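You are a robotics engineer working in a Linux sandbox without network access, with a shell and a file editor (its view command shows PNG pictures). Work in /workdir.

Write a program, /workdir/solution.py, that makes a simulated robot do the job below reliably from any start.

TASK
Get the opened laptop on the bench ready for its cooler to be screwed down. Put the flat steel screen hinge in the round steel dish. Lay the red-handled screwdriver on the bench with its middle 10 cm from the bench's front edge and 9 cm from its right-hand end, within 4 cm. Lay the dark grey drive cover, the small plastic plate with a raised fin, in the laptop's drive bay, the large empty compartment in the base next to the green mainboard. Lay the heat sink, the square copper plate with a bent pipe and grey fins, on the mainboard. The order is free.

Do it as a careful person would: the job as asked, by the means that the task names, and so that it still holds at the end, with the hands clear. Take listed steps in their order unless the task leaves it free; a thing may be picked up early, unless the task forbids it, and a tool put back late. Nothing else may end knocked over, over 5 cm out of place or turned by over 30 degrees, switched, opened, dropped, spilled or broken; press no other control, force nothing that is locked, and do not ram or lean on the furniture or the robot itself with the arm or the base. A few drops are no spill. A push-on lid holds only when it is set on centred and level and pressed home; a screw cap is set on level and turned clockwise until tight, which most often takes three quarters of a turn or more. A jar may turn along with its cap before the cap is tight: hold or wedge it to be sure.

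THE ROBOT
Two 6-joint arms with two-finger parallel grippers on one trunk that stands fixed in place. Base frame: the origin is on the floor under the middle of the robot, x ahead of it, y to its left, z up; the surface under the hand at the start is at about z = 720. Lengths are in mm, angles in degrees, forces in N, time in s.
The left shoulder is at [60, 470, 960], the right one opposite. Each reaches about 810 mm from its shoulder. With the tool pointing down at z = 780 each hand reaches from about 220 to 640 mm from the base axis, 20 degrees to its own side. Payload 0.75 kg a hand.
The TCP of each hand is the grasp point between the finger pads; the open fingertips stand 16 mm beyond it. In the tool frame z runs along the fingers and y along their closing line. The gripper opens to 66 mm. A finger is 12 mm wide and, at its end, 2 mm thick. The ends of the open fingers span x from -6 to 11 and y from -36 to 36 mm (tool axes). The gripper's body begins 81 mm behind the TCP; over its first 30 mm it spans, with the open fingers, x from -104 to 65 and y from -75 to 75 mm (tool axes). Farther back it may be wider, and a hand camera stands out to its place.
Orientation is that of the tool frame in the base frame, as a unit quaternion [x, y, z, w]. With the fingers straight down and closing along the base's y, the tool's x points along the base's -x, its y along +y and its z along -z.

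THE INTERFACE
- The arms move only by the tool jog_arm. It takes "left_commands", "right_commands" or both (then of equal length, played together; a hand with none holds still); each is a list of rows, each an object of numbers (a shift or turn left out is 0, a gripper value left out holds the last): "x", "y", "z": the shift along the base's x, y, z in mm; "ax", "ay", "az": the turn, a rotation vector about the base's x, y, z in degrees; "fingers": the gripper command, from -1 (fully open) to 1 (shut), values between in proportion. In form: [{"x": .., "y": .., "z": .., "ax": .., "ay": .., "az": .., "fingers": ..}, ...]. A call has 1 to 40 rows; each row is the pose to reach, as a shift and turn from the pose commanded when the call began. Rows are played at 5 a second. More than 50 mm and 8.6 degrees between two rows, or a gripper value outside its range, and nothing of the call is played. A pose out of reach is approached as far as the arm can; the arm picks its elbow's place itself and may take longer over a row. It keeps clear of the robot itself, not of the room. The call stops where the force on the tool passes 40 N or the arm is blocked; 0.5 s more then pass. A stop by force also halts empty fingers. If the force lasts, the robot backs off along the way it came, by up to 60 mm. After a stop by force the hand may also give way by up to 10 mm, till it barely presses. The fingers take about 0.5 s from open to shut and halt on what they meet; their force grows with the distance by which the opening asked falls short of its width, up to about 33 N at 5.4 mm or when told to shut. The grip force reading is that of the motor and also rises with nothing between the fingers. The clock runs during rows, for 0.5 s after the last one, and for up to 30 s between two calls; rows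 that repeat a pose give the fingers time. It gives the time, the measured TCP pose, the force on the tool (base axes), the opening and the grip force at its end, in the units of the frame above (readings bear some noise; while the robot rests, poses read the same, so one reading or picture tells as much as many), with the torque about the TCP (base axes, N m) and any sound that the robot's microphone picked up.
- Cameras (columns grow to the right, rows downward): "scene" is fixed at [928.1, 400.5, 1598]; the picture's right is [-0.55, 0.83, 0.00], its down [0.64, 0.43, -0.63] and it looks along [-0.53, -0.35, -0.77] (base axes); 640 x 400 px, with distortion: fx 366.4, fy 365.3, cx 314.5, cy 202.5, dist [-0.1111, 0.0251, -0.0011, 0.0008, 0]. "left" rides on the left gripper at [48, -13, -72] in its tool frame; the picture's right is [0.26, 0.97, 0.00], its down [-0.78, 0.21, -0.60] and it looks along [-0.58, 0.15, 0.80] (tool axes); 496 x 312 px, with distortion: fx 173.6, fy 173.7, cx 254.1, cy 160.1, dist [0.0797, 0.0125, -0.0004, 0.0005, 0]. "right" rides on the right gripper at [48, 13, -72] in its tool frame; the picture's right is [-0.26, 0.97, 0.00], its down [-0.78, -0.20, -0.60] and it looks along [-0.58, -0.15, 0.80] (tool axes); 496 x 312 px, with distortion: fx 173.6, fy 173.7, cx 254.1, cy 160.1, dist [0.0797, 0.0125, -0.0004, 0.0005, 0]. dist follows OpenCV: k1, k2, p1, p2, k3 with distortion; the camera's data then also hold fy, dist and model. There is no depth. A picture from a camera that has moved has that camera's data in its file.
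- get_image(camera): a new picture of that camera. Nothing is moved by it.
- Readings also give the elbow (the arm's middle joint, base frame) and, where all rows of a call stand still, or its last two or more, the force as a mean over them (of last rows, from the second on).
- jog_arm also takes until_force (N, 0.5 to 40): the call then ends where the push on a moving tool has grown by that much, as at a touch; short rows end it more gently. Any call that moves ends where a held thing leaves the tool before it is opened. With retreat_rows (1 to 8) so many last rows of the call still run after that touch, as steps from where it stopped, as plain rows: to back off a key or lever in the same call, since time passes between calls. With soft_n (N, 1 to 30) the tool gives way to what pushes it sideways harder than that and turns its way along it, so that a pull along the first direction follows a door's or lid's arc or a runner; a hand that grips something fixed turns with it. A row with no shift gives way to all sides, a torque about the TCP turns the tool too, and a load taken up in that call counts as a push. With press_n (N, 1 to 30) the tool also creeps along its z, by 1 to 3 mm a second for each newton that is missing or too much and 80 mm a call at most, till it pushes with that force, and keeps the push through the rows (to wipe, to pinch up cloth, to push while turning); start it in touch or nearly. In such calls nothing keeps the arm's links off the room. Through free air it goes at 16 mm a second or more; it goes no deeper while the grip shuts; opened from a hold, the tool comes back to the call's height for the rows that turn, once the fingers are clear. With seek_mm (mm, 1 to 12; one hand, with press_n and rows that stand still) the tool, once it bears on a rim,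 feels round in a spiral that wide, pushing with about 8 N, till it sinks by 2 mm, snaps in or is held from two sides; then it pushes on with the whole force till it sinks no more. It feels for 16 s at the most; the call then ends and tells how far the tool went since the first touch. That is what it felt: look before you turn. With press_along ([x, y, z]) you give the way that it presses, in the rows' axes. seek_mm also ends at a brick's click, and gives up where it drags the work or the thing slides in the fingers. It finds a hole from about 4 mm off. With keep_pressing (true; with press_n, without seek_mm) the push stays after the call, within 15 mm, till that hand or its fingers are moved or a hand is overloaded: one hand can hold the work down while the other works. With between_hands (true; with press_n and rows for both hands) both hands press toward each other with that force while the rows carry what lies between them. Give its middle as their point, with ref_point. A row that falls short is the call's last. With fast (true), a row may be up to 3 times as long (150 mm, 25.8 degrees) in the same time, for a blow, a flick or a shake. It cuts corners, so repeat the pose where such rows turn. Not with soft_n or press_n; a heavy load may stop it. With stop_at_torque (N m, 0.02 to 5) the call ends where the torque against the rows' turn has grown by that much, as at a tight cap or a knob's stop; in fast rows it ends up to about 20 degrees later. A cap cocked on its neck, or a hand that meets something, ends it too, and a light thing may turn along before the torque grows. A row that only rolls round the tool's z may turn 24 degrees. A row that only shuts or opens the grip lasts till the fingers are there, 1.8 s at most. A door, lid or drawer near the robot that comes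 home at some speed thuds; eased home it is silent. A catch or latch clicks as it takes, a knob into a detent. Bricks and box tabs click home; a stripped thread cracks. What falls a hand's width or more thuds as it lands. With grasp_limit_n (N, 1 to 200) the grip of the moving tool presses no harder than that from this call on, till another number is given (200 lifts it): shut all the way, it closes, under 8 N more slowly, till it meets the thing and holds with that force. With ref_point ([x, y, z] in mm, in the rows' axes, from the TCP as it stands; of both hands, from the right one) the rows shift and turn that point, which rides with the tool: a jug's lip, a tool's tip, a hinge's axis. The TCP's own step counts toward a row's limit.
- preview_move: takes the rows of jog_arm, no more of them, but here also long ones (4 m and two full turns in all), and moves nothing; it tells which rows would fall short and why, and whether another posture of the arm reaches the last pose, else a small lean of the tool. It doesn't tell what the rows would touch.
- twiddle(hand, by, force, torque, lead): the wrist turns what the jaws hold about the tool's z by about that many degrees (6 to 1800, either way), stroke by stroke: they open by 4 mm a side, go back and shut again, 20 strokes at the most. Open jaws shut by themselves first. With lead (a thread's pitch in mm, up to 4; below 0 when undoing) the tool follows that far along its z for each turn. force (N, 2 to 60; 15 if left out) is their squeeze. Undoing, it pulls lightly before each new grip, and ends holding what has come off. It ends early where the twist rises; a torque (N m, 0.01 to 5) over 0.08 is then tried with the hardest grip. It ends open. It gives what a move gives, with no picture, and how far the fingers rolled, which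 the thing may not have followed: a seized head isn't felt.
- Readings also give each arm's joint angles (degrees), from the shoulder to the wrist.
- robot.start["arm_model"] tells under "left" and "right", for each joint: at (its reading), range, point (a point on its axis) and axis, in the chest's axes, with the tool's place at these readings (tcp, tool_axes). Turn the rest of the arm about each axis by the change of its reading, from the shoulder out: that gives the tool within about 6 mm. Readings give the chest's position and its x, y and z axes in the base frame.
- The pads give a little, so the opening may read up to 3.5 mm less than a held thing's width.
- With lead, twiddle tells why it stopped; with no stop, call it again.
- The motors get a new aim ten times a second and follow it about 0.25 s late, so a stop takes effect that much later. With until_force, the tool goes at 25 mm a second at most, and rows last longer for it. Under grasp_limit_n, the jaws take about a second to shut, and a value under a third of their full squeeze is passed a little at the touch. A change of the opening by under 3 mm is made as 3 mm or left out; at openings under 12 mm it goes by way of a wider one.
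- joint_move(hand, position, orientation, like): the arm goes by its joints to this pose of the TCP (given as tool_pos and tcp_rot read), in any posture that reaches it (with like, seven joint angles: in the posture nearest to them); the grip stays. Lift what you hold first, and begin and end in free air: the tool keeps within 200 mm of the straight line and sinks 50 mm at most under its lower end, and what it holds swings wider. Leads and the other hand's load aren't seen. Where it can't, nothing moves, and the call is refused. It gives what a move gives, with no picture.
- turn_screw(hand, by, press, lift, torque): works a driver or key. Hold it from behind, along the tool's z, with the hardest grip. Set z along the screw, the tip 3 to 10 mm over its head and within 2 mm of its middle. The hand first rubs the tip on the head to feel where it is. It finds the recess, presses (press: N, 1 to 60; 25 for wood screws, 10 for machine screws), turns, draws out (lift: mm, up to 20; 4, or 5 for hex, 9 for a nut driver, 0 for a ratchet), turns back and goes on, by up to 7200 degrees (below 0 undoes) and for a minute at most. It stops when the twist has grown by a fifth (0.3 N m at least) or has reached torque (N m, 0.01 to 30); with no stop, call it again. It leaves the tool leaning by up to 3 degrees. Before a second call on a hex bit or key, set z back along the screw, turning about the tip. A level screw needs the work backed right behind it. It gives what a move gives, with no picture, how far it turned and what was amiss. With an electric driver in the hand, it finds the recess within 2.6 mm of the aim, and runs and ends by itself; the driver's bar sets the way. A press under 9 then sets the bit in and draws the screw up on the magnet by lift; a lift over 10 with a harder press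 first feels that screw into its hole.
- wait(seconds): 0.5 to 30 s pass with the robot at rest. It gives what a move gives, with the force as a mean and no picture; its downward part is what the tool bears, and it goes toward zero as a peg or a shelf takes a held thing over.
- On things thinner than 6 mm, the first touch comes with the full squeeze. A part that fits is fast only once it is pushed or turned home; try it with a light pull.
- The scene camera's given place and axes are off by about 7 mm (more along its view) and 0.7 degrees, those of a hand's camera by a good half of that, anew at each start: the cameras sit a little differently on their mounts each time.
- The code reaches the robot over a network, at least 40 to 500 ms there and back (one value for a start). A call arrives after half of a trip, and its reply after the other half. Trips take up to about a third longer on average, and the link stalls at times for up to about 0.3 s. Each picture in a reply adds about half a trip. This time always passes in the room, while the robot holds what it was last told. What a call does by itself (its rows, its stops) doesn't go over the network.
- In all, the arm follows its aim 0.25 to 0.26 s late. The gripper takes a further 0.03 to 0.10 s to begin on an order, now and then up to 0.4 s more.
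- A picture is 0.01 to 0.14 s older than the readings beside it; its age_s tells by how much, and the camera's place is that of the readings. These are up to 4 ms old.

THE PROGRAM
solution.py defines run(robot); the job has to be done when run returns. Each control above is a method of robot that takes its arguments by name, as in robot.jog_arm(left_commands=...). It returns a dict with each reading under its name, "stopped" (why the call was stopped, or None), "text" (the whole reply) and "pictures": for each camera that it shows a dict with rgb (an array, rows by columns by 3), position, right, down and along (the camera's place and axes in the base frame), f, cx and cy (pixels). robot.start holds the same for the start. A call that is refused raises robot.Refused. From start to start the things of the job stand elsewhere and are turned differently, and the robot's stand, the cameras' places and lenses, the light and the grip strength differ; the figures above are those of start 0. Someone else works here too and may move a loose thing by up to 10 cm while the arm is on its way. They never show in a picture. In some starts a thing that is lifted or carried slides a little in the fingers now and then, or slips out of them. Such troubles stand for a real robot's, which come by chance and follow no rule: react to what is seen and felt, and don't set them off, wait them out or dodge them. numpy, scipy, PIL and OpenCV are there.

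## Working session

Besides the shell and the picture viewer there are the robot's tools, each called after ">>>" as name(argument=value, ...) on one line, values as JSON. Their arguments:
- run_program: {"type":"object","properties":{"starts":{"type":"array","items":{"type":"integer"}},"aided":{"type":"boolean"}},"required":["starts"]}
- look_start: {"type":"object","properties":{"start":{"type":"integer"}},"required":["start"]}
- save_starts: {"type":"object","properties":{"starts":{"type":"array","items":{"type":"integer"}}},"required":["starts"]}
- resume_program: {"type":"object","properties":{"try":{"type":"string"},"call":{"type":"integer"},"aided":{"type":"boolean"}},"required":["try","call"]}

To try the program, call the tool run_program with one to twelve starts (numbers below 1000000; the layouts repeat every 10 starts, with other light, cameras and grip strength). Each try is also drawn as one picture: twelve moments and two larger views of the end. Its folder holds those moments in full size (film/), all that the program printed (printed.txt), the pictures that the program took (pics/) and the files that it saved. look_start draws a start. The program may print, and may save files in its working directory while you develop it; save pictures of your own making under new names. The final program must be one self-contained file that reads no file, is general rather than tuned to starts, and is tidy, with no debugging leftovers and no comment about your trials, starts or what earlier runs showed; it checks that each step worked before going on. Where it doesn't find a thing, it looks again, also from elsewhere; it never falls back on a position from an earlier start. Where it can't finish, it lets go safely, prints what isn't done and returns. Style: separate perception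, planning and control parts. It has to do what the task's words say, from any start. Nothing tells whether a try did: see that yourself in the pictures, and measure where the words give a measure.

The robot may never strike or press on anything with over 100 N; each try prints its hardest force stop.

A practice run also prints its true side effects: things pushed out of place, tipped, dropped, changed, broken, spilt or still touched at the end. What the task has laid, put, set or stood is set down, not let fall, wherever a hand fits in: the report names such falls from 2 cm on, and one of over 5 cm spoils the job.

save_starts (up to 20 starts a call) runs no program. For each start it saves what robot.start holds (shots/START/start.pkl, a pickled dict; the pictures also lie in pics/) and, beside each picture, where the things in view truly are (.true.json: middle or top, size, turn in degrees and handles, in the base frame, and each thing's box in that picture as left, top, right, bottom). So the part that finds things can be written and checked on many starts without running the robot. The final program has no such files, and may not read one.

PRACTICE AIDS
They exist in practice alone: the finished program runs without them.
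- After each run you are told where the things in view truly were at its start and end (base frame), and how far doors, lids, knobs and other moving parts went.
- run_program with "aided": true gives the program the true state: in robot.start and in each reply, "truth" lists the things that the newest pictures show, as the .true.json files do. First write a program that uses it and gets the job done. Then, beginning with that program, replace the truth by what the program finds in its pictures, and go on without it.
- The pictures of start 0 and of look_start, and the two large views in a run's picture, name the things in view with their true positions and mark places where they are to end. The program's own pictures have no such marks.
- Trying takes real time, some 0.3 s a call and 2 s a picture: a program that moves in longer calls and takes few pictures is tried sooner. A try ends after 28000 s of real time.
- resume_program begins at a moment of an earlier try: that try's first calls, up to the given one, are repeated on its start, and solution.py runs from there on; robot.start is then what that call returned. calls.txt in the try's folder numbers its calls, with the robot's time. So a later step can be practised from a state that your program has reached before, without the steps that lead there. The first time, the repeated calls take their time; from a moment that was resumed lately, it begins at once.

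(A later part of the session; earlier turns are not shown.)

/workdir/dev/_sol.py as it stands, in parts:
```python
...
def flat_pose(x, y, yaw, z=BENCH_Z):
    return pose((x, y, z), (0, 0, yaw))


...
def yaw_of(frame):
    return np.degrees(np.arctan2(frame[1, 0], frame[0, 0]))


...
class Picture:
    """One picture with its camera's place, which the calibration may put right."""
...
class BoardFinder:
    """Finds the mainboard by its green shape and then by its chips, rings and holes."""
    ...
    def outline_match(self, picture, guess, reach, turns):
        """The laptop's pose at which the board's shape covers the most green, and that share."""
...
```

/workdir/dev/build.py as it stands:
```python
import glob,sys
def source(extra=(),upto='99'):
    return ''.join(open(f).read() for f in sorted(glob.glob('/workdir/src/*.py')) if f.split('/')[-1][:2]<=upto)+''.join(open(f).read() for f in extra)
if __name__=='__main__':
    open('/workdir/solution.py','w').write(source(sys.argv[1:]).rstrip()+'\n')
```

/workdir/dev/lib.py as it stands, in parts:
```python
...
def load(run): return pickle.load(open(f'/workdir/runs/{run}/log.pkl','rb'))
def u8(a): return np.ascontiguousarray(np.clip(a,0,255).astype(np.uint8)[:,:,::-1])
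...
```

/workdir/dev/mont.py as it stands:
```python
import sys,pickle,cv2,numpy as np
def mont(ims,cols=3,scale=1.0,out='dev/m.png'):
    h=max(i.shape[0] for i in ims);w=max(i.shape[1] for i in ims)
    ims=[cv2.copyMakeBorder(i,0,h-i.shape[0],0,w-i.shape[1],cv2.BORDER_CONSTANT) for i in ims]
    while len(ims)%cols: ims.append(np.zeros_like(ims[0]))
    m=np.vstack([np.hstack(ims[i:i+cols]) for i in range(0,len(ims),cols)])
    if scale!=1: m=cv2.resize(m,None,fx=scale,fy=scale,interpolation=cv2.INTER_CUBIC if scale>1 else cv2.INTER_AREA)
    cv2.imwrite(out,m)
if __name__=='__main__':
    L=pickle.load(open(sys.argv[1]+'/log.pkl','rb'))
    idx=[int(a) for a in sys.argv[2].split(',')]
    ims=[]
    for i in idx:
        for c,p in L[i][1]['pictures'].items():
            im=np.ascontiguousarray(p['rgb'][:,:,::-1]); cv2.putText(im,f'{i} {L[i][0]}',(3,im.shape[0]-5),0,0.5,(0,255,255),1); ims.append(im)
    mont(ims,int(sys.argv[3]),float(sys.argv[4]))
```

>>> run_program(starts=[20,22,23,25,26,27,29,24], aided=true)

```text
start 20: the program ran to its end; ended at 368 s after 199 calls; force stops 0; side effects: none; picture: runs/018_start20/film.png
truly, at the start (base frame, mm): steel screen hinge middle [365.0, -55.0, 739.0], turned -90.0 degrees; screw dish middle [385.0, -327.0, 741.0], turned 144.0 degrees; red screwdriver middle [584.0, -197.0, 729.0], turned -157.0 degrees; grey drive cover middle [571.0, 440.0, 733.0], turned -121.0 degrees; laptop drive bay top [433.0, 168.0, 723.0], turned -90.0 degrees; copper heat sink middle [409.0, 367.0, 725.0], turned -66.0 degrees; green mainboard middle [424.0, 18.0, 734.0], turned -90.0 degrees; opened laptop middle [451.0, 70.0, 731.0], turned -90.0 degrees; silver fan rotor middle [532.0, 13.0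, 743.0], turned to 0.0 degrees (shut 0.0, open 360.0); silver blower fan middle [538.0, 13.0, 742.0], turned -76.0 degrees; laptop screen lid middle [641.0, 69.0, 835.0], turned to 124.0 degrees (shut 0.0, open 124.0)
truly, at the end (base frame, mm): steel screen hinge middle [403.0, -290.0, 737.0], turned -150.0 degrees; screw dish middle [404.0, -286.0, 741.0], turned 135.0 degrees; red screwdriver middle [362.0, -361.0, 728.0], turned -179.0 degrees; grey drive cover middle [442.0, 161.0, 735.0], turned -91.0 degrees; laptop drive bay top [433.0, 168.0, 723.0], turned -90.0 degrees; copper heat sink middle [427.0, 3.0, 742.0], turned 47.0 degrees; green mainboard middle [424.0, 18.0, 734.0], turned -90.0 degrees; white ribbon cable middle [632.0, -381.0, 721.0], its own corners [[598.0, -367.0, 720.0], [659.0, -405.0, 720.0], [666.0, -395.0, 720.0], [605.0, -357.0, 720.0]], 100% lying open; opened laptop middle [451.0, 70.0, 731.0], turned -90.0 degrees
truly, parts that move: silver fan rotor turns from 0 (shut) to 360 (open) degrees: 0 at the start, 0 to 0 on the way, 0 at the end; laptop screen lid turns from 0 (shut) to 124 (open) degrees: 124 at the start, 124 to 124.2 on the way, 124.2 at the end; mainboard start button slides from 0 (shut) to 1 (open) mm: -0 at the start, -0 to -0 on the way, -0 at the end; grey fan rotor turns from 0 (shut) to 360 (open) degrees: 0 at the start, 0 to 0 on the way, 0 at the end
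-0.2  5.6] f [-12.6, -8.7, 10.7]
[119] lifted open 16.8 exp [ 581.2 -194.1  767. ] y-157 t0 T [ 582. -194.  777.] y-157 t2 z766.0
[121] over goal open 16.8 exp [ 363.6 -369.5  770.3] y-180 t0 T [ 365. -367.  781.] y-179 t2 z771.0
[121] find dish [ 430.  -189.1  720. ] y0 t0 q0.33 s0.35  T [ 404. -286.  741.] y135 t0 z720.0
[121]   !! WRONG dish
[127] laid open 16.8 miss [-1.4  0.1  1. ] f [-1.6, 0.4, 6.1]
[131] find dish [ 401.5 -284.6  720. ] y0 t0 q0.51 s0.92  T [ 404. -286.  741.] y135 t0 z720.0
[133] find screwdriver [ 361.4 -358.9  720. ] y-179 t0 q0.72 s1.00  T [ 362. -361.  728.] y-179 t30 z715.0
[136] find heat sink [405.1 368.4 720. ] y-64 t0 q0.62 s0.90  T [409. 367. 725.] y-66 t0 z719.0
[136] plan heat sink left w28 cost 6.6 lean 0 roll 0 goal [-22.6 -65.5  15.5] y48 t0
[139] find heat sink NONE  T [409. 367. 725.] y-66 t0 z719.0
[139]   !! WRONG heat sink
[144] take open 46.1 miss [-0.5 -0.   2. ] f [-10.0, 2.9, 5.0]
heat sink: the left hand stopped in row 5 (left hand): the held thing left the tool; the commanded pose is now the measured one
[150] find heat sink [400.6 371.4 720. ] y-63 t0 q0.56 s0.95  T [403. 370. 725.] y-64 t0 z719.0
[150] plan heat sink left w28 cost 5.2 lean 0 roll 0 goal [-22.6 -65.5  15.5] y48 t0
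[152] find heat sink [398.8 371.1 720. ] y-63 t0 q0.50 s0.64  T [403. 370. 725.] y-64 t0 z719.0
[157] take open 46.1 miss [ 1.3 -0.4  1.7] f [1.5, 0.3, 4.8]
[160] lifted open 27.4 exp [398.  371.3 765.1] y-63 t1 T [403. 370. 770.] y-64 t0 z763.0
[163] over goal open 27.4 exp [429.4   8.9 783.3] y48 t1 T [431.   5. 787.] y47 t1 z779.0
[170] laid open 27.4 miss [-0.5 -0.1  1.9] f [-19.4, 19.9, 5.9]
[174] find heat sink [425.7   5.8 735.5] y47 t0 q0.52 s1.00  T [427.   3. 742.] y47 t1 z735.0
[176] find drive cover [567.1 441.6 720. ] y-120 t0 q0.71 s0.95  T [571. 440. 733.] y-121 t0 z720.0
[176] plan drive cover left w8.5 cost 5.6 lean -16 roll 0 goal [-12.  94.   3.] y-90 t0
[179] find drive cover [567.6 442.5 720. ] y-121 t0 q0.71 s0.96  T [571. 440. 733.] y-121 t0 z720.0
[183] take open 27.0 miss [ 0.3 -0.4  1.6] f [-11.2, 2.2, 5.9]
[186] lifted open 7.0 exp [567.3 444.4 766.6] y-120 t1 T [571. 441. 780.] y-121 t0 z767.0
[188] over goal open 7.0 exp [441.  165.8 778.8] y-90 t0 T [445. 162. 785.] y-90 t1 z771.0
[194] laid open 7.0 miss [ 2.3 -1.9  5.7] f [1.0, -1.8, 11.0]
[198] find drive cover [439.1 164.  723. ] y-91 t0 q0.60 s0.99  T [442. 161. 735.] y-91 t0 z722.0
All four things are at their places.
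calls 200 pics 58 cpu 65

start 22: the program ran to its end; ended at 0 s after 0 calls; force stops 0; side effects: none; picture: runs/018_start22/film.png
truly, at the start (base frame, mm): steel screen hinge middle [315.0, -55.0, 739.0], turned -90.0 degrees; screw dish middle [290.0, -262.0, 741.0], turned 14.0 degrees; red screwdriver middle [585.0, -194.0, 729.0], turned -67.0 degrees; repair bench top [588.0, 383.0, 720.0], turned -90.0 degrees; grey drive cover middle [475.0, 379.0, 733.0], turned 175.0 degrees; laptop drive bay top [383.0, 168.0, 723.0], turned -90.0 degrees; copper heat sink middle [319.0, 482.0, 725.0], turned 45.0 degrees; green mainboard middle [374.0, 18.0, 734.0], turned -90.0 degrees; silver fan rotor middle [482.0, 13.0, 743.0], turned to 0.0 degrees (shut 0.0, open 360.0); silver blower fan middle [488.0, 13.0, 742.0], turned -76.0 degrees; laptop screen lid middle [591.0, 69.0, 835.0], turned to 124.0 degrees (shut 0.0, open 124.0); opened laptop middle [401.0, 70.0, 731.0], turned -90.0 degrees; white ribbon cable middle [582.0, -381.0, 721.0], its own corners [[548.0, -367.0, 720.0], [609.0, -405.0, 720.0], [616.0, -395.0, 720.0], [555.0, -357.0, 720.0]], 100% lying open
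truly, at the end (base frame, mm): steel screen hinge middle [315.0, -55.0, 739.0], turned -90.0 degrees; screw dish middle [290.0, -262.0, 741.0], turned 14.0 degrees; red screwdriver middle [585.0, -194.0, 729.0], turned -67.0 degrees; repair bench top [588.0, 383.0, 720.0], turned -90.0 degrees; grey drive cover middle [475.0, 379.0, 733.0], turned 175.0 degrees; laptop drive bay top [383.0, 168.0, 723.0], turned -90.0 degrees; copper heat sink middle [319.0, 482.0, 725.0], turned 45.0 degrees; green mainboard middle [374.0, 18.0, 734.0], turned -90.0 degrees; silver fan rotor middle [482.0, 13.0, 743.0], turned to 0.0 degrees (shut 0.0, open 360.0); silver blower fan middle [488.0, 13.0, 742.0], turned -76.0 degrees; laptop screen lid middle [591.0, 69.0, 835.0], turned to 124.0 degrees (shut 0.0, open 124.0); opened laptop middle [401.0, 70.0, 731.0], turned -90.0 degrees; white ribbon cable middle [582.0, -381.0, 721.0], its own corners [[548.0, -367.0, 720.0], [609.0, -405.0, 720.0], [616.0, -395.0, 720.0], [555.0, -357.0, 720.0]], 100% lying open
truly, parts that move: silver fan rotor turns from 0 (shut) to 360 (open) degrees: 0 at the start, 0 to 0 on the way, 0 at the end; laptop screen lid turns from 0 (shut) to 124 (open) degrees: 124 at the start, 124 to 124 on the way, 124 at the end
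Traceback (most recent call last):
  File "solution.py", line 1762, in run
    try: _run(Proxy(robot))
         ~~~~^^^^^^^^^^^^^^
  File "solution.py", line 1677, in run
    Job(robot).run()
    ~~~~~~~~~~~~~~^^
  File "solution.py", line 1665, in run
    self.survey()
    ~~~~~~~~~~~^^
  File "solution.py", line 1493, in survey
    raise Trouble("the laptop is not found")
<run_path>.Trouble: the laptop is not found
Traceback (most recent call last):
  File "solution.py", line 1762, in run
    try: _run(Proxy(robot))
         ~~~~^^^^^^^^^^^^^^
  File "solution.py", line 1677, in run
    Job(robot).run()
    ~~~~~~~~~~~~~~^^
  File "solution.py", line 1665, in run
    self.survey()
    ~~~~~~~~~~~^^
  File "solution.py", line 1493, in survey
    raise Trouble("the laptop is not found")
<run_path>.Trouble: the laptop is not found

calls 1 pics 1 cpu 1

start 23: the program ran to its end; ended at 344 s after 165 calls; force stops 0; side effects: none; picture: runs/018_start23/film.png
truly, at the start (base frame, mm): steel screen hinge middle [415.0, -55.0, 739.0], turned -90.0 degrees; screw dish middle [464.0, -213.0, 741.0], turned -158.0 degrees; red screwdriver middle [646.0, -194.0, 729.0], turned -173.0 degrees; repair bench top [688.0, 383.0, 720.0], turned -90.0 degrees; grey drive cover middle [609.0, 319.0, 733.0], turned 52.0 degrees; laptop drive bay top [483.0, 168.0, 723.0], turned -90.0 degrees; copper heat sink middle [438.0, 363.0, 725.0], turned -87.0 degrees; green mainboard middle [474.0, 18.0, 734.0], turned -90.0 degrees; silver fan rotor middle [582.0, 13.0, 743.0], turned to 0.0 degrees (shut 0.0, open 360.0); silver blower fan middle [588.0, 13.0, 742.0], turned -76.0 degrees; opened laptop middle [501.0, 70.0, 731.0], turned -90.0 degrees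; laptop screen lid middle [691.0, 69.0, 835.0], turned to 124.0 degrees (shut 0.0, open 124.0)
truly, at the end (base frame, mm): steel screen hinge middle [465.0, -215.0, 737.0], turned -120.0 degrees; screw dish middle [464.0, -213.0, 741.0], turned -158.0 degrees; red screwdriver middle [423.0, -351.0, 728.0], turned -59.0 degrees; repair bench top [688.0, 383.0, 720.0], turned -90.0 degrees; grey drive cover middle [477.0, 170.0, 735.0], turned 89.0 degrees; laptop drive bay top [483.0, 168.0, 723.0], turned -90.0 degrees; copper heat sink middle [478.0, 4.0, 742.0], turned 46.0 degrees; green mainboard middle [474.0, 18.0, 734.0], turned -90.0 degrees; white ribbon cable middle [682.0, -381.0, 721.0], its own corners [[648.0, -367.0, 720.0], [709.0, -405.0, 720.0], [716.0, -395.0, 720.0], [655.0, -357.0, 720.0]], 100% lying open
truly, parts that move: silver fan rotor turns from 0 (shut) to 360 (open) degrees: 0 at the start, 0 to 0 on the way, 0 at the end; laptop screen lid turns from 0 (shut) to 124 (open) degrees: 124 at the start, 124 to 124.1 on the way, 124.1 at the end; mainboard start button slides from 0 (shut) to 1 (open) mm: -0 at the start, -0 to -0 on the way, -0 at the end
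dish open 66.1 exp [ 468.6 -218.   734.5] y-30 t0 T [ 465. -215.  737.] y-30 t0 z734.0
[82] indish open 66.1 exp [ 468.6 -218.   734.5] y-30 t0 T [ 465. -215.  737.] y-30 t0 z734.0
[84] find dish [ 464.7 -215.6  720. ] y0 t0 q0.55 s0.89  T [ 464. -213.  741.] y-158 t0 z720.0
[86] find screwdriver [ 647.  -198.8  720. ] y-174 t0 q0.71 s1.00  T [ 646. -194.  729.] y-173 t1 z719.0
[86] plan screwdriver right w18 cost 8.9 lean 16 roll 0 goal [ -75.8 -418.7    0. ] y-60 t0
[88] find screwdriver [ 647.4 -198.8  720. ] y-174 t0 q0.63 s1.00  T [ 646. -194.  729.] y-173 t1 z719.0
[93] take open 36.1 miss [1.6 1.1 2.3] f [2.9, -0.4, 5.8]
[96] lifted open 15.2 exp [ 647.7 -198.8  765.9] y-174 t0 T [ 648. -193.  775.] y-173 t0 z765.0
[99] over goal open 15.2 exp [ 429.2 -350.4  770.6] y-61 t1 T [ 430. -348.  780.] y-60 t1 z770.0
[105] laid open 15.2 miss [ 1.2 -2.   1.1] f [-4.0, -1.2, 5.5]
[109] find dish [ 464.4 -215.5  720. ] y0 t0 q0.56 s0.91  T [ 464. -213.  741.] y-158 t0 z720.0
[111] find screwdriver [ 422.1 -352.5  720. ] y-60 t0 q0.70 s1.00  T [ 423. -351.  728.] y-59 t30 z715.0
[115] find heat sink [439.1 359.8 720. ] y-87 t0 q0.62 s0.88  T [438. 363. 725.] y-87 t0 z719.0
[115] plan heat sink left w28 cost 8.4 lean 16 roll 0 goal [-22.6 -65.5  15.5] y48 t0
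[118] find heat sink [436.9 359.8 720. ] y-86 t0 q0.57 s0.69  T [438. 363. 725.] y-87 t0 z719.0
[124] take open 46.0 miss [ 0.8 -0.2  0.5] f [-9.6, 2.8, 4.3]
[127] lifted open 27.4 exp [433.1 360.7 765.4] y-86 t1 T [434. 365. 770.] y-87 t1 z763.0
[130] over goal open 27.4 exp [480.6   3.1 785.2] y48 t1 T [477.   5. 790.] y46 t1 z783.0
[137] laid open 27.4 miss [ 0.5 -0.5  2.3] f [-3.1, 2.4, 6.0]
[141] find heat sink [482.3   1.9 735.5] y46 t0 q0.60 s1.00  T [478.   4. 742.] y46 t1 z735.0
[143] find drive cover [610.7 317.  720. ] y52 t0 q0.73 s0.91  T [609. 319. 733.] y52 t0 z720.0
[143] plan drive cover left w8.5 cost 25.5 lean 0 roll -5 goal [-24. 102.   3.] y90 t0
[145] find drive cover [611.6 317.2 720. ] y52 t0 q0.72 s0.93  T [609. 319. 733.] y52 t0 z720.0
[149] take open 27.0 miss [-1.9  0.   1.1] f [-5.2, 2.7, 4.4]
[152] lifted open 4.9 exp [611.  318.  764.7] y52 t0 T [606. 320. 779.] y52 t4 z764.0
[154] over goal open 4.9 exp [481.7 169.3 773. ] y89 t1 T [477. 170. 789.] y90 t5 z773.0
[160] laid open 4.9 miss [0.8 0.1 2.1] f [-6.4, 4.0, 4.0]
[164] find drive cover [479.1 167.6 723. ] y89 t0 q0.60 s1.00  T [477. 170. 735.] y89 t0 z722.0
All four things are at their places.
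calls 166 pics 52 cpu 56

start 25: the program ran to its end; ended at 0 s after 0 calls; force stops 0; side effects: none; picture: runs/018_start25/film.png
truly, at the start (base frame, mm): steel screen hinge middle [415.0, -5.0, 739.0], turned -90.0 degrees; screw dish middle [395.0, -149.0, 741.0], turned 9.0 degrees; red screwdriver middle [612.0, -137.0, 729.0], turned -108.0 degrees; repair bench top [688.0, 434.0, 720.0], turned -90.0 degrees; grey drive cover middle [569.0, 501.0, 733.0], turned -176.0 degrees; laptop drive bay top [483.0, 218.0, 723.0], turned -90.0 degrees; copper heat sink middle [434.0, 377.0, 725.0], turned 1.0 degrees; green mainboard middle [474.0, 68.0, 734.0], turned -90.0 degrees; opened laptop middle [501.0, 120.0, 731.0], turned -90.0 degrees; silver fan rotor middle [582.0, 63.0, 743.0], turned to 0.0 degrees (shut 0.0, open 360.0); silver blower fan middle [588.0, 63.0, 742.0], turned -76.0 degrees; laptop screen lid middle [691.0, 120.0, 835.0], turned to 124.0 degrees (shut 0.0, open 124.0)
truly, at the end (base frame, mm): steel screen hinge middle [415.0, -5.0, 739.0], turned -90.0 degrees; screw dish middle [395.0, -149.0, 741.0], turned 9.0 degrees; red screwdriver middle [612.0, -137.0, 729.0], turned -108.0 degrees; repair bench top [688.0, 434.0, 720.0], turned -90.0 degrees; grey drive cover middle [569.0, 501.0, 733.0], turned -176.0 degrees; laptop drive bay top [483.0, 218.0, 723.0], turned -90.0 degrees; copper heat sink middle [434.0, 377.0, 725.0], turned 1.0 degrees; green mainboard middle [474.0, 68.0, 734.0], turned -90.0 degrees; opened laptop middle [501.0, 120.0, 731.0], turned -90.0 degrees; silver fan rotor middle [582.0, 63.0, 743.0], turned to 0.0 degrees (shut 0.0, open 360.0); silver blower fan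 middle [588.0, 63.0, 742.0], turned -76.0 degrees; laptop screen lid middle [691.0, 120.0, 835.0], turned to 124.0 degrees (shut 0.0, open 124.0)
truly, parts that move: silver fan rotor turns from 0 (shut) to 360 (open) degrees: 0 at the start, 0 to 0 on the way, 0 at the end; laptop screen lid turns from 0 (shut) to 124 (open) degrees: 124 at the start, 124 to 124 on the way, 124 at the end
Traceback (most recent call last):
  File "solution.py", line 1762, in run
    try: _run(Proxy(robot))
         ~~~~^^^^^^^^^^^^^^
  File "solution.py", line 1677, in run
    Job(robot).run()
    ~~~~~~~~~~~~~~^^
  File "solution.py", line 1665, in run
    self.survey()
    ~~~~~~~~~~~^^
  File "solution.py", line 1493, in survey
    raise Trouble("the laptop is not found")
<run_path>.Trouble: the laptop is not found
Traceback (most recent call last):
  File "solution.py", line 1762, in run
    try: _run(Proxy(robot))
         ~~~~^^^^^^^^^^^^^^
  File "solution.py", line 1677, in run
    Job(robot).run()
    ~~~~~~~~~~~~~~^^
  File "solution.py", line 1665, in run
    self.survey()
    ~~~~~~~~~~~^^
  File "solution.py", line 1493, in survey
    raise Trouble("the laptop is not found")
<run_path>.Trouble: the laptop is not found

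calls 1 pics 1 cpu 0

start 26: the program ran to its end; ended at 286 s after 147 calls; force stops 0; side effects: none; picture: runs/018_start26/film.png
truly, at the start (base frame, mm): steel screen hinge middle [415.0, -5.0, 739.0], turned -90.0 degrees; screw dish middle [379.0, -138.0, 741.0], turned 1.0 degrees; red screwdriver middle [625.0, -137.0, 729.0], turned -131.0 degrees; repair bench top [688.0, 433.0, 720.0], turned -90.0 degrees; grey drive cover middle [595.0, 478.0, 733.0], turned 111.0 degrees; laptop drive bay top [483.0, 218.0, 723.0], turned -90.0 degrees; copper heat sink middle [389.0, 477.0, 725.0], turned -77.0 degrees; green mainboard middle [474.0, 68.0, 734.0], turned -90.0 degrees; opened laptop middle [501.0, 120.0, 731.0], turned -90.0 degrees; silver fan rotor middle [582.0, 63.0, 743.0], turned to 0.0 degrees (shut 0.0, open 360.0); silver blower fan middle [588.0, 63.0, 742.0], turned -76.0 degrees; laptop screen lid middle [691.0, 119.0, 835.0], turned to 124.0 degrees (shut 0.0, open 124.0)
truly, at the end (base frame, mm): steel screen hinge middle [380.0, -137.0, 737.0], turned -120.0 degrees; screw dish middle [379.0, -138.0, 741.0], turned 1.0 degrees; red screwdriver middle [434.0, -305.0, 728.0], turned -106.0 degrees; repair bench top [688.0, 433.0, 720.0], turned -90.0 degrees; grey drive cover middle [595.0, 478.0, 733.0], turned 111.0 degrees; laptop drive bay top [483.0, 218.0, 723.0], turned -90.0 degrees; copper heat sink middle [475.0, 52.0, 742.0], turned 47.0 degrees; green mainboard middle [474.0, 68.0, 734.0], turned -90.0 degrees; opened laptop middle [501.0, 120.0, 731.0], turned -90.0 degrees; white ribbon cable middle [682.0, -331.0, 721.0], its own corners [[648.0, -317.0, 720.0], [709.0, -355.0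, 720.0], [716.0, -345.0, 720.0], [655.0, -307.0, 720.0]], 100% lying open
truly, parts that move: silver fan rotor turns from 0 (shut) to 360 (open) degrees: 0 at the start, 0 to 0 on the way, 0 at the end; laptop screen lid turns from 0 (shut) to 124 (open) degrees: 124 at the start, 124 to 124 on the way, 124 at the end; mainboard start button slides from 0 (shut) to 1 (open) mm: -0 at the start, -0 to -0 on the way, -0 at the end
[78]   !! WRONG hinge
[80] indish open 66.1 exp [ 378.6 -136.4  734.5] y-30 t0 T [ 380. -137.  737.] y-30 t0 z734.0
[82] indish open 66.1 exp [ 378.6 -136.4  734.5] y-30 t0 T [ 380. -137.  737.] y-30 t0 z734.0
[84] indish open 66.1 exp [ 378.6 -136.4  734.5] y-30 t0 T [ 380. -137.  737.] y-30 t0 z734.0
[86] find dish [ 378.7 -138.4  720. ] y0 t0 q0.53 s0.90  T [ 379. -138.  741.] y1 t0 z720.0
[88] find screwdriver [ 624.1 -135.8  720. ] y-131 t0 q0.70 s1.00  T [ 625. -137.  729.] y-131 t1 z719.0
[88] plan screwdriver right w18 cost 5.2 lean -16 roll 0 goal [ -77.8 -418.8    0. ] y-104 t0
[90] find screwdriver [ 623.7 -136.2  720. ] y-131 t0 q0.69 s0.89  T [ 625. -137.  729.] y-131 t1 z719.0
[94] take open 36.0 miss [ 0.6 -2.3  1.1] f [13.6, 5.6, 7.7]
[97] lifted open 15.1 exp [ 623.4 -136.6  769.6] y-131 t0 T [ 627. -140.  779.] y-133 t1 z769.0
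[99] over goal open 15.1 exp [ 418.7 -295.5  766.3] y-104 t1 T [ 422. -297.  775.] y-105 t2 z764.0
[105] laid open 15.1 miss [ 0.7 -4.2  0.4] f [-9.1, -0.4, 7.1]
[109] find dish [ 377.8 -137.   720. ] y0 t0 q0.55 s0.90  T [ 379. -138.  741.] y1 t0 z720.0
[111] find screwdriver [ 433.2 -304.7  720. ] y-106 t0 q0.69 s1.00  T [ 434. -305.  728.] y-106 t30 z715.0
[114] find heat sink [388.1 476.7 720. ] y-75 t0 q0.63 s0.99  T [389. 477. 725.] y-77 t0 z719.0
[114] plan heat sink left w28 cost 9.0 lean 8 roll 0 goal [-22.6 -65.5  15.5] y48 t0
[117] find heat sink [387.9 475.4 720. ] y-75 t0 q0.63 s0.71  T [389. 477. 725.] y-77 t0 z719.0
[121] take open 46.1 miss [-1.8 -0.9  2.2] f [-10.9, -0.6, 4.7]
[124] lifted open 27.4 exp [386.4 474.8 765.6] y-75 t1 T [388. 475. 770.] y-77 t0 z764.0
[127] over goal open 27.4 exp [474.4  56.1 789.5] y48 t1 T [473.  54. 793.] y47 t1 z786.0
[134] laid open 27.4 miss [-1.  -0.8  1.9] f [-6.3, 4.4, 9.9]
[138] find heat sink [476.6  52.6 735.5] y47 t0 q0.52 s1.00  T [475.  52. 742.] y47 t1 z735.0
[140] find drive cover [595.1 479.3 720. ] y111 t0 q0.72 s1.00  T [595. 478. 733.] y111 t0 z720.0
drive cover: no hand can move the drive cover
[142] find drive cover [595.3 478.5 720. ] y112 t0 q0.70 s1.00  T [595. 478. 733.] y111 t0 z720.0
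drive cover: no hand can move the drive cover
[144] find drive cover [595.4 478.6 720. ] y112 t0 q0.70 s1.00  T [595. 478. 733.] y111 t0 z720.0
drive cover: no hand can move the drive cover
[146] find drive cover [595.2 478.5 720. ] y112 t0 q0.70 s0.99  T [595. 478. 733.] y111 t0 z720.0
Not done: the drive cover is not in the drive bay
calls 148 pics 51 cpu 58

start 27: the program ran to its end; ended at 0 s after 0 calls; force stops 0; side effects: none; picture: runs/018_start27/film.png
truly, at the start (base frame, mm): steel screen hinge middle [415.0, -55.0, 739.0], turned -90.0 degrees; screw dish middle [451.0, -325.0, 741.0], turned 168.0 degrees; red screwdriver middle [620.0, -251.0, 729.0], turned 64.0 degrees; repair bench top [688.0, 383.0, 720.0], turned -90.0 degrees; grey drive cover middle [617.0, 388.0, 733.0], turned -137.0 degrees; laptop drive bay top [483.0, 168.0, 723.0], turned -90.0 degrees; copper heat sink middle [400.0, 407.0, 725.0], turned -62.0 degrees; green mainboard middle [474.0, 18.0, 734.0], turned -90.0 degrees; opened laptop middle [501.0, 70.0, 731.0], turned -90.0 degrees; silver fan rotor middle [582.0, 13.0, 743.0], turned to 0.0 degrees (shut 0.0, open 360.0); laptop screen lid middle [691.0, 69.0, 835.0], turned to 124.0 degrees (shut 0.0, open 124.0); silver blower fan middle [588.0, 13.0, 742.0], turned -76.0 degrees; white antenna wire middle [744.0, 254.0, 721.0]
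truly, at the end (base frame, mm): steel screen hinge middle [415.0, -55.0, 739.0], turned -90.0 degrees; screw dish middle [451.0, -325.0, 741.0], turned 168.0 degrees; red screwdriver middle [620.0, -251.0, 729.0], turned 64.0 degrees; repair bench top [688.0, 383.0, 720.0], turned -90.0 degrees; grey drive cover middle [617.0, 388.0, 733.0], turned -137.0 degrees; laptop drive bay top [483.0, 168.0, 723.0], turned -90.0 degrees; copper heat sink middle [400.0, 407.0, 725.0], turned -62.0 degrees; green mainboard middle [474.0, 18.0, 734.0], turned -90.0 degrees; opened laptop middle [501.0, 70.0, 731.0], turned -90.0 degrees; silver fan rotor middle [582.0, 13.0, 743.0], turned to 0.0 degrees (shut 0.0, open 360.0); laptop screen lid middle [691.0, 69.0, 835.0], turned to 124.0 degrees (shut 0.0, open 124.0); silver blower fan middle [588.0, 13.0, 742.0], turned -76.0 degrees; white antenna wire middle [744.0, 254.0, 721.0]
truly, parts that move: silver fan rotor turns from 0 (shut) to 360 (open) degrees: 0 at the start, 0 to 0 on the way, 0 at the end; laptop screen lid turns from 0 (shut) to 124 (open) degrees: 124 at the start, 124 to 124 on the way, 124 at the end
Traceback (most recent call last):
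  File "solution.py", line 1762, in run
    try: _run(Proxy(robot))
         ~~~~^^^^^^^^^^^^^^
  File "solution.py", line 1677, in run
    Job(robot).run()
    ~~~~~~~~~~~~~~^^
  File "solution.py", line 1665, in run
    self.survey()
    ~~~~~~~~~~~^^
  File "solution.py", line 1493, in survey
    raise Trouble("the laptop is not found")
<run_path>.Trouble: the laptop is not found
Traceback (most recent call last):
  File "solution.py", line 1762, in run
    try: _run(Proxy(robot))
         ~~~~^^^^^^^^^^^^^^
  File "solution.py", line 1677, in run
    Job(robot).run()
    ~~~~~~~~~~~~~~^^
  File "solution.py", line 1665, in run
    self.survey()
    ~~~~~~~~~~~^^
  File "solution.py", line 1493, in survey
    raise Trouble("the laptop is not found")
<run_path>.Trouble: the laptop is not found

calls 1 pics 1 cpu 0

start 29: the program ran to its end; ended at 377 s after 177 calls; force stops 0; side effects: none; picture: runs/018_start29/film.png
truly, at the start (base frame, mm): steel screen hinge middle [365.0, 45.0, 739.0], turned -90.0 degrees; screw dish middle [356.0, -136.0, 741.0], turned -56.0 degrees; red screwdriver middle [591.0, -138.0, 729.0], turned 167.0 degrees; grey drive cover middle [548.0, 425.0, 733.0], turned -7.0 degrees; laptop drive bay top [433.0, 268.0, 723.0], turned -90.0 degrees; copper heat sink middle [402.0, 551.0, 725.0], turned -86.0 degrees; green mainboard middle [424.0, 118.0, 734.0], turned -90.0 degrees; silver fan rotor middle [532.0, 113.0, 743.0], turned to 0.0 degrees (shut 0.0, open 360.0); silver blower fan middle [538.0, 113.0, 742.0], turned -76.0 degrees; opened laptop middle [451.0, 170.0, 731.0], turned -90.0 degrees; laptop screen lid middle [641.0, 169.0, 835.0], turned to 124.0 degrees (shut 0.0, open 124.0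)
truly, at the end (base frame, mm): steel screen hinge middle [360.0, -138.0, 737.0], turned -119.0 degrees; screw dish middle [356.0, -136.0, 741.0], turned -56.0 degrees; red screwdriver middle [370.0, -242.0, 728.0], turned -149.0 degrees; grey drive cover middle [440.0, 262.0, 735.0], turned -91.0 degrees; laptop drive bay top [433.0, 268.0, 723.0], turned -90.0 degrees; copper heat sink middle [429.0, 102.0, 742.0], turned 47.0 degrees; green mainboard middle [424.0, 117.0, 734.0], turned -90.0 degrees; opened laptop middle [451.0, 170.0, 731.0], turned -90.0 degrees; silver fan plug middle [534.0, 186.0, 740.0], turned -78.0 degrees; silver fan lead middle [535.0, 162.0, 745.0]; laptop screen lid middle [642.0, 169.0, 834.0], turned to 124.4 degrees (shut 0.0, open 124.0); white ribbon cable middle [632.0, -281.0, 721.0], its own corners [[598.0, -267.0, 720.0], [659.0, -305.0, 720.0], [666.0, -295.0, 720.0], [605.0, -257.0, 720.0]], 100% lying open; silver fan rotor middle [532.0, 113.0, 743.0], turned to 0.0 degrees (shut 0.0, open 360.0); white antenna wire middle [694.0, 354.0, 721.0]
truly, parts that move: silver fan rotor turns from 0 (shut) to 360 (open) degrees: 0 at the start, 0 to 0 on the way, 0 at the end; laptop screen lid turns from 0 (shut) to 124 (open) degrees: 124 at the start, 124 to 124.4 on the way, 124.4 at the end; grey fan rotor turns from 0 (shut) to 360 (open) degrees: 0 at the start, 0 to 0 on the way, 0 at the end
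9 t0 T [ 360. -138.  737.] y-29 t0 z734.0
[96] indish open 65.9 exp [ 358.7 -138.6  734.5] y-29 t0 T [ 360. -138.  737.] y-29 t0 z734.0
[98] find dish [ 356.9 -136.9  720. ] y0 t0 q0.51 s0.89  T [ 356. -136.  741.] y-56 t0 z720.0
[100] find screwdriver [ 590.4 -136.9  720. ] y167 t0 q0.67 s1.00  T [ 591. -138.  729.] y167 t1 z719.0
[100] plan screwdriver right w18 cost 5.6 lean 0 roll 15 goal [ -73.6 -416.1    0. ] y-150 t0
[102] find screwdriver [ 590.9 -137.7  720. ] y167 t0 q0.67 s1.00  T [ 591. -138.  729.] y167 t1 z719.0
[105] take open 36.5 miss [-0.4 -0.9  5.8] f [-10.4, -11.4, 10.6]
[108] lifted open 16.8 exp [ 590.5 -135.8  764.7] y167 t0 T [ 588. -132.  775.] y168 t2 z764.0
[110] over goal open 16.8 exp [ 374.5 -254.   781.2] y-151 t3 T [ 368. -253.  789.] y-150 t5 z777.0
[116] laid open 16.8 miss [ 0.6 -1.1  1.3] f [-2.4, -1.7, 3.3]
[120] find dish [ 355.3 -137.3  720. ] y0 t0 q0.52 s0.73  T [ 356. -136.  741.] y-56 t0 z720.0
[122] find screwdriver [ 369.9 -242.2  720. ] y-148 t0 q0.66 s1.00  T [ 370. -242.  728.] y-149 t30 z715.0
[125] find heat sink [399.  549.7 720. ] y-85 t0 q0.66 s0.94  T [402. 551. 725.] y-86 t0 z719.0
[125] plan heat sink left w28 cost 10.2 lean -8 roll 5 goal [-22.6 -65.5  15.5] y48 t0
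[128] find heat sink [399.1 548.9 720. ] y-85 t0 q0.53 s0.57  T [402. 551. 725.] y-86 t0 z719.0
[132] take open 46.0 miss [-2.  -0.4  1.8] f [-3.9, 0.6, 4.4]
[135] lifted open 27.4 exp [399.  549.6 770.1] y-85 t1 T [402. 552. 773.] y-86 t1 z765.0
[138] over goal open 27.4 exp [428.  103.9 786.3] y49 t1 T [428. 102. 790.] y48 t3 z780.0
[147] laid open 27.4 miss [ 1.4 -0.6  2.8] f [-2.6, 5.3, 9.1]
[151] find heat sink [429.3 102.1 735.5] y48 t0 q0.62 s1.00  T [429. 102. 742.] y47 t1 z735.0
[153] find drive cover [545.2 425.6 720. ] y-7 t0 q0.81 s1.00  T [548. 425. 733.] y-7 t0 z720.0
[153] plan drive cover left w8.5 cost 4.8 lean 8 roll 0 goal [-12.  94.   3.] y-90 t0
[155] find drive cover [544.8 424.7 720. ] y-6 t0 q0.86 s0.95  T [548. 425. 733.] y-7 t0 z720.0
[161] take open 26.9 miss [-0.1 -0.4  0.7] f [4.3, -0.4, 5.9]
[164] lifted open 5.5 exp [544.5 424.8 767.2] y-6 t0 T [548. 425. 781.] y-7 t2 z768.0
[166] over goal open 5.5 exp [437.3 264.4 772.7] y-89 t1 T [438. 263. 787.] y-90 t3 z772.0
[172] laid open 5.5 miss [ 0.1 -0.8  1.2] f [-2.7, 0.8, 5.1]
[176] find drive cover [444.4 279.1 723. ] y90 t0 q0.78 s0.88  T [440. 262. 735.] y-91 t0 z722.0
[176]   !! WRONG drive cover
All four things are at their places.
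calls 178 pics 55 cpu 58

start 24: the program ran to its end; ended at 338 s after 159 calls; force stops 0; side effects: none; picture: runs/018_start24/film.png
truly, at the start (base frame, mm): steel screen hinge middle [365.0, -55.0, 739.0], turned -90.0 degrees; screw dish middle [381.0, -199.0, 741.0], turned -94.0 degrees; red screwdriver middle [577.0, -259.0, 729.0], turned 95.0 degrees; repair bench top [638.0, 384.0, 720.0], turned -90.0 degrees; grey drive cover middle [559.0, 309.0, 733.0], turned -88.0 degrees; laptop drive bay top [433.0, 168.0, 723.0], turned -90.0 degrees; copper heat sink middle [383.0, 446.0, 725.0], turned 2.0 degrees; green mainboard middle [424.0, 18.0, 734.0], turned -90.0 degrees; silver fan rotor middle [532.0, 13.0, 743.0], turned to 0.0 degrees (shut 0.0, open 360.0); silver blower fan middle [538.0, 13.0, 742.0], turned -76.0 degrees; opened laptop middle [451.0, 70.0, 731.0], turned -90.0 degrees; laptop screen lid middle [641.0, 70.0, 835.0], turned to 124.0 degrees (shut 0.0, open 124.0)
truly, at the end (base frame, mm): steel screen hinge middle [382.0, -199.0, 737.0], turned -120.0 degrees; screw dish middle [381.0, -199.0, 741.0], turned -94.0 degrees; red screwdriver middle [375.0, -351.0, 728.0], turned -165.0 degrees; grey drive cover middle [442.0, 163.0, 735.0], turned -90.0 degrees; laptop drive bay top [433.0, 168.0, 723.0], turned -90.0 degrees; copper heat sink middle [426.0, 6.0, 742.0], turned 47.0 degrees; green mainboard middle [424.0, 18.0, 734.0], turned -90.0 degrees; white ribbon cable middle [632.0, -381.0, 721.0], its own corners [[598.0, -367.0, 720.0], [659.0, -405.0, 720.0], [666.0, -395.0, 720.0], [605.0, -357.0, 720.0]], 100% lying open
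truly, parts that move: silver fan rotor turns from 0 (shut) to 360 (open) degrees: 0 at the start, 0 to 0 on the way, 0 at the end; laptop screen lid turns from 0 (shut) to 124 (open) degrees: 124 at the start, 124 to 124.1 on the way, 124.1 at the end; mainboard start button slides from 0 (shut) to 1 (open) mm: -0 at the start, -0 to -0 on the way, -0 at the end; grey fan rotor turns from 0 (shut) to 360 (open) degrees: 0 at the start, 0 to 0 on the way, 0 at the end
0] indish open 65.9 exp [ 387.2 -195.1  734.5] y-30 t0 T [ 382. -199.  737.] y-30 t0 z734.0
[82] indish open 65.9 exp [ 387.2 -195.1  734.5] y-30 t0 T [ 382. -199.  737.] y-30 t0 z734.0
[84] find dish [ 386.1 -195.7  720. ] y0 t0 q0.50 s0.91  T [ 381. -199.  741.] y-94 t0 z720.0
[86] find screwdriver [ 581.  -256.9  720. ] y95 t0 q0.70 s1.00  T [ 577. -259.  729.] y95 t1 z719.0
[86] plan screwdriver right w18 cost 4.5 lean -16 roll 0 goal [ -77.4 -418.8    0. ] y-165 t0
[88] find screwdriver [ 581.  -256.6  720. ] y95 t0 q0.66 s1.00  T [ 577. -259.  729.] y95 t1 z719.0
[94] take open 35.9 miss [ 0.2 -0.9  1.4] f [-7.7, -5.2, 7.5]
[97] lifted open 15.2 exp [ 578.4 -257.5  761.8] y95 t1 T [ 575. -258.  773.] y95 t0 z763.0
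[100] over goal open 15.2 exp [ 379.5 -344.5  770.8] y-164 t1 T [ 374. -348.  780.] y-164 t0 z770.0
[105] laid open 15.2 miss [-1.5  0.2  2. ] f [-0.5, -0.1, 6.1]
[109] find dish [ 385.8 -195.3  720. ] y0 t0 q0.46 s0.94  T [ 381. -199.  741.] y-94 t0 z720.0
[111] find screwdriver [ 379.7 -348.6  720. ] y-165 t0 q0.70 s1.00  T [ 375. -351.  728.] y-165 t30 z715.0
[114] find heat sink [386.5 449.4 720. ] y3 t0 q0.51 s1.00  T [383. 446. 725.] y2 t0 z719.0
[114] plan heat sink left w28 cost 5.3 lean 8 roll 0 goal [-22.6 -65.5  15.5] y48 t0
[116] find heat sink [386.3 448.6 720. ] y4 t0 q0.59 s0.72  T [383. 446. 725.] y2 t0 z719.0
[120] take open 45.9 miss [1.3 0.5 1.5] f [2.4, 0.5, 4.3]
[123] lifted open 27.4 exp [385.9 449.  767.5] y3 t0 T [384. 447. 773.] y2 t0 z767.0
[125] over goal open 27.4 exp [433.   11.8 788.4] y48 t1 T [427.   8. 793.] y48 t1 z786.0
[130] laid open 27.4 miss [-2.  -0.   2.3] f [-8.0, 10.5, 3.9]
[134] find heat sink [432.9   9.4 735.5] y48 t0 q0.69 s1.00  T [426.   6. 742.] y47 t1 z735.0
[136] find drive cover [561.6 314.  720. ] y-88 t0 q0.81 s0.93  T [559. 309. 733.] y-88 t0 z720.0
[136] plan drive cover left w8.5 cost 1.5 lean 0 roll 0 goal [-12.  94.   3.] y-90 t0
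[138] find drive cover [562.  314.1 720. ] y-87 t0 q0.74 s0.87  T [559. 309. 733.] y-88 t0 z720.0
[143] take open 27.0 miss [-1.7  0.9  0.1] f [-10.5, 4.1, 3.4]
[146] lifted open 4.8 exp [562.7 314.9 767.3] y-87 t0 T [560. 310. 783.] y-88 t4 z768.0
[148] over goal open 4.8 exp [445.  167.8 777.5] y-89 t1 T [441. 164. 794.] y-90 t5 z778.0
[154] laid open 4.8 miss [ 0.1 -0.8  1.4] f [-0.5, -0.9, 4.2]
[158] find drive cover [445.6 166.2 723. ] y-89 t0 q0.65 s1.00  T [442. 163. 735.] y-90 t0 z722.0
All four things are at their places.
calls 160 pics 52 cpu 57
```

```bash
cd /workdir/dev; grep -h -E "WRONG|bench|no board|^[a-z ]*:" ../runs/018_start2{0,3,4,6,9}/printed.txt | cut -c1-150; cat > t73.py <<'E'
from lib import *
ims=[]
B=BoardFinder()
for s in (22,25,27):
    LOG,EV=load(f'018_start{s}'); d=LOG[0]['pictures']['scene']
    pl,sh=B.outline_match(Picture(d),flat_pose(450,50,0),300,np.arange(-24,25,2)); print(s,pl[:3,3],yaw_of(pl),sh)
    ims.append(u8(d['rgb']))
mont(ims,2,1,'m.png')
E
python3 t73.py
```

```text
[18] no board left 8
[47] bench 6 [ 274.2 -434.6  720. ] y0 t0 laptop [447.9  72.2 720. ] y0 t0 T [451.0, 70.0, 731.0] [array([ 0.6,  0.9, -6.9]), array([ 1.7, -1.2,  2.1]
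[53]   !! WRONG dish
[101]   !! WRONG hinge
[121]   !! WRONG dish
[139]   !! WRONG heat sink
heat sink: the left hand stopped in row 5 (left hand): the held thing left the tool; the commanded pose is now the measured one
[18] no board left 8
[47] bench 6 [ 323.8 -439.3  720. ] y-1 t0 laptop [504.6  67.  720. ] y-1 t0 T [501.0, 70.0, 731.0] [array([-2.3,  0.8, -5.6]), array([ 1.9, -0.5,  1.
[53]   !! WRONG hinge
[75]   !! WRONG hinge
[47] bench 6 [ 280.  -434.8  720. ] y0 t0 laptop [456.2  73.9 720. ] y0 t0 T [451.0, 70.0, 731.0] [array([ 3.5, -1.6, -6.3]), array([ 4.5, -6.3, -5.5]
[53]   !! WRONG hinge
[76]   !! WRONG hinge
[47] bench 6 [ 325. -390.  720.] y1 t0 laptop [499.6 120.6 720. ] y-0 t0 T [501.0, 120.0, 731.0] [array([-4.3,  7.2,  7.5]), array([ 4.6,  6.4, -2.7])
[78]   !! WRONG hinge
drive cover: no hand can move the drive cover
drive cover: no hand can move the drive cover
drive cover: no hand can move the drive cover
[18] no board left 8
[34] no board right 8
[47] bench 6 [ 278.4 -337.5  720. ] y0 t0 laptop [449.7 169.4 720. ] y0 t0 T [451.0, 170.0, 731.0] [array([-4.5,  2.4,  6.1]), array([-2.6,  0.4, -6.8
hinge: the right hand stopped in row 5 (right hand): the held thing left the tool; the commanded pose is now the measured one
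[90]   !! WRONG hinge
[176]   !! WRONG drive cover
22 [420.  68. 720.] -2.0 0.34198764
25 [495.  98. 720.] -2.0 0.20195341
27 [498.  80. 720.] 2.0 -0.03158679
```

View /workdir/dev/m.png

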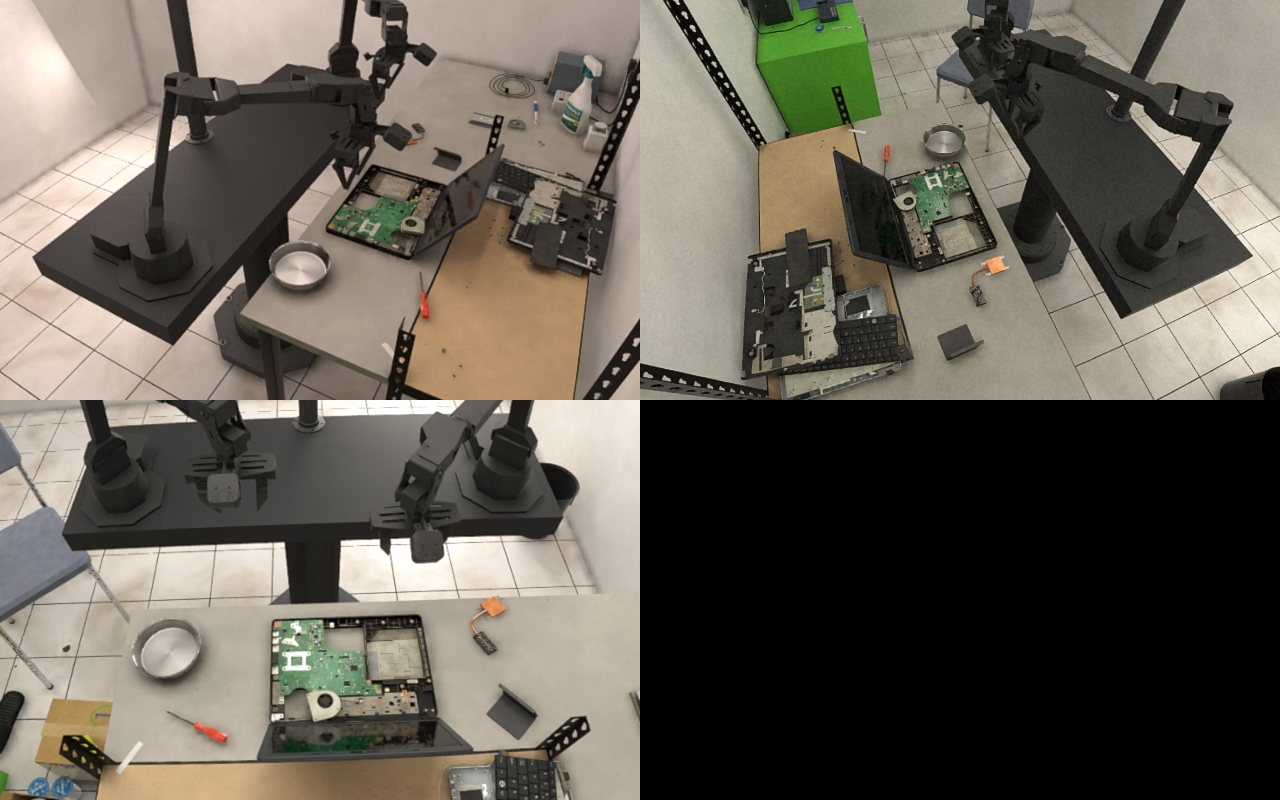

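>>> save_starts(starts=[22,25,27,30,31,32,33,34,35,36,37,38,39,40,41,42,43,44,45,46])

```text
shots/22: start.pkl, pics/000_scene.true.json, pics/000_right.true.json, pics/000_left.true.json
shots/25: start.pkl, pics/000_scene.true.json, pics/000_right.true.json, pics/000_left.true.json
shots/27: start.pkl, pics/000_scene.true.json, pics/000_right.true.json, pics/000_left.true.json
shots/30: start.pkl, pics/000_scene.true.json, pics/000_right.true.json, pics/000_left.true.json
shots/31: start.pkl, pics/000_scene.true.json, pics/000_right.true.json, pics/000_left.true.json
shots/32: start.pkl, pics/000_scene.true.json, pics/000_right.true.json, pics/000_left.true.json
shots/33: start.pkl, pics/000_scene.true.json, pics/000_right.true.json, pics/000_left.true.json
shots/34: start.pkl, pics/000_scene.true.json, pics/000_right.true.json, pics/000_left.true.json
shots/35: start.pkl, pics/000_scene.true.json, pics/000_right.true.json, pics/000_left.true.json
shots/36: start.pkl, pics/000_scene.true.json, pics/000_right.true.json, pics/000_left.true.json
shots/37: start.pkl, pics/000_scene.true.json, pics/000_right.true.json, pics/000_left.true.json
shots/38: start.pkl, pics/000_scene.true.json, pics/000_right.true.json, pics/000_left.true.json
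shots/39: start.pkl, pics/000_scene.true.json, pics/000_right.true.json, pics/000_left.true.json
shots/40: start.pkl, pics/000_scene.true.json, pics/000_right.true.json, pics/000_left.true.json
shots/41: start.pkl, pics/000_scene.true.json, pics/000_right.true.json, pics/000_left.true.json
shots/42: start.pkl, pics/000_scene.true.json, pics/000_right.true.json, pics/000_left.true.json
shots/43: start.pkl, pics/000_scene.true.json, pics/000_right.true.json, pics/000_left.true.json
shots/44: start.pkl, pics/000_scene.true.json, pics/000_right.true.json, pics/000_left.true.json
shots/45: start.pkl, pics/000_scene.true.json, pics/000_right.true.json, pics/000_left.true.json
shots/46: start.pkl, pics/000_scene.true.json, pics/000_right.true.json, pics/000_left.true.json
```

>>> save_starts(starts=[47,48,49,50,51,52,53,54,55,56,57,58,59,60,61,62,63,64,65,66])

```text
shots/47: start.pkl, pics/000_scene.true.json, pics/000_right.true.json, pics/000_left.true.json
shots/48: start.pkl, pics/000_scene.true.json, pics/000_right.true.json, pics/000_left.true.json
shots/49: start.pkl, pics/000_scene.true.json, pics/000_right.true.json, pics/000_left.true.json
shots/50: start.pkl, pics/000_scene.true.json, pics/000_right.true.json, pics/000_left.true.json
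shots/51: start.pkl, pics/000_scene.true.json, pics/000_right.true.json, pics/000_left.true.json
shots/52: start.pkl, pics/000_scene.true.json, pics/000_right.true.json, pics/000_left.true.json
shots/53: start.pkl, pics/000_scene.true.json, pics/000_right.true.json, pics/000_left.true.json
shots/54: start.pkl, pics/000_scene.true.json, pics/000_right.true.json, pics/000_left.true.json
shots/55: start.pkl, pics/000_scene.true.json, pics/000_right.true.json, pics/000_left.true.json
shots/56: start.pkl, pics/000_scene.true.json, pics/000_right.true.json, pics/000_left.true.json
shots/57: start.pkl, pics/000_scene.true.json, pics/000_right.true.json, pics/000_left.true.json
shots/58: start.pkl, pics/000_scene.true.json, pics/000_right.true.json, pics/000_left.true.json
shots/59: start.pkl, pics/000_scene.true.json, pics/000_right.true.json, pics/000_left.true.json
shots/60: start.pkl, pics/000_scene.true.json, pics/000_right.true.json, pics/000_left.true.json
shots/61: start.pkl, pics/000_scene.true.json, pics/000_right.true.json, pics/000_left.true.json
shots/62: start.pkl, pics/000_scene.true.json, pics/000_right.true.json, pics/000_left.true.json
shots/63: start.pkl, pics/000_scene.true.json, pics/000_right.true.json, pics/000_left.true.json
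shots/64: start.pkl, pics/000_scene.true.json, pics/000_right.true.json, pics/000_left.true.json
shots/65: start.pkl, pics/000_scene.true.json, pics/000_right.true.json, pics/000_left.true.json
shots/66: start.pkl, pics/000_scene.true.json, pics/000_right.true.json, pics/000_left.true.json
```

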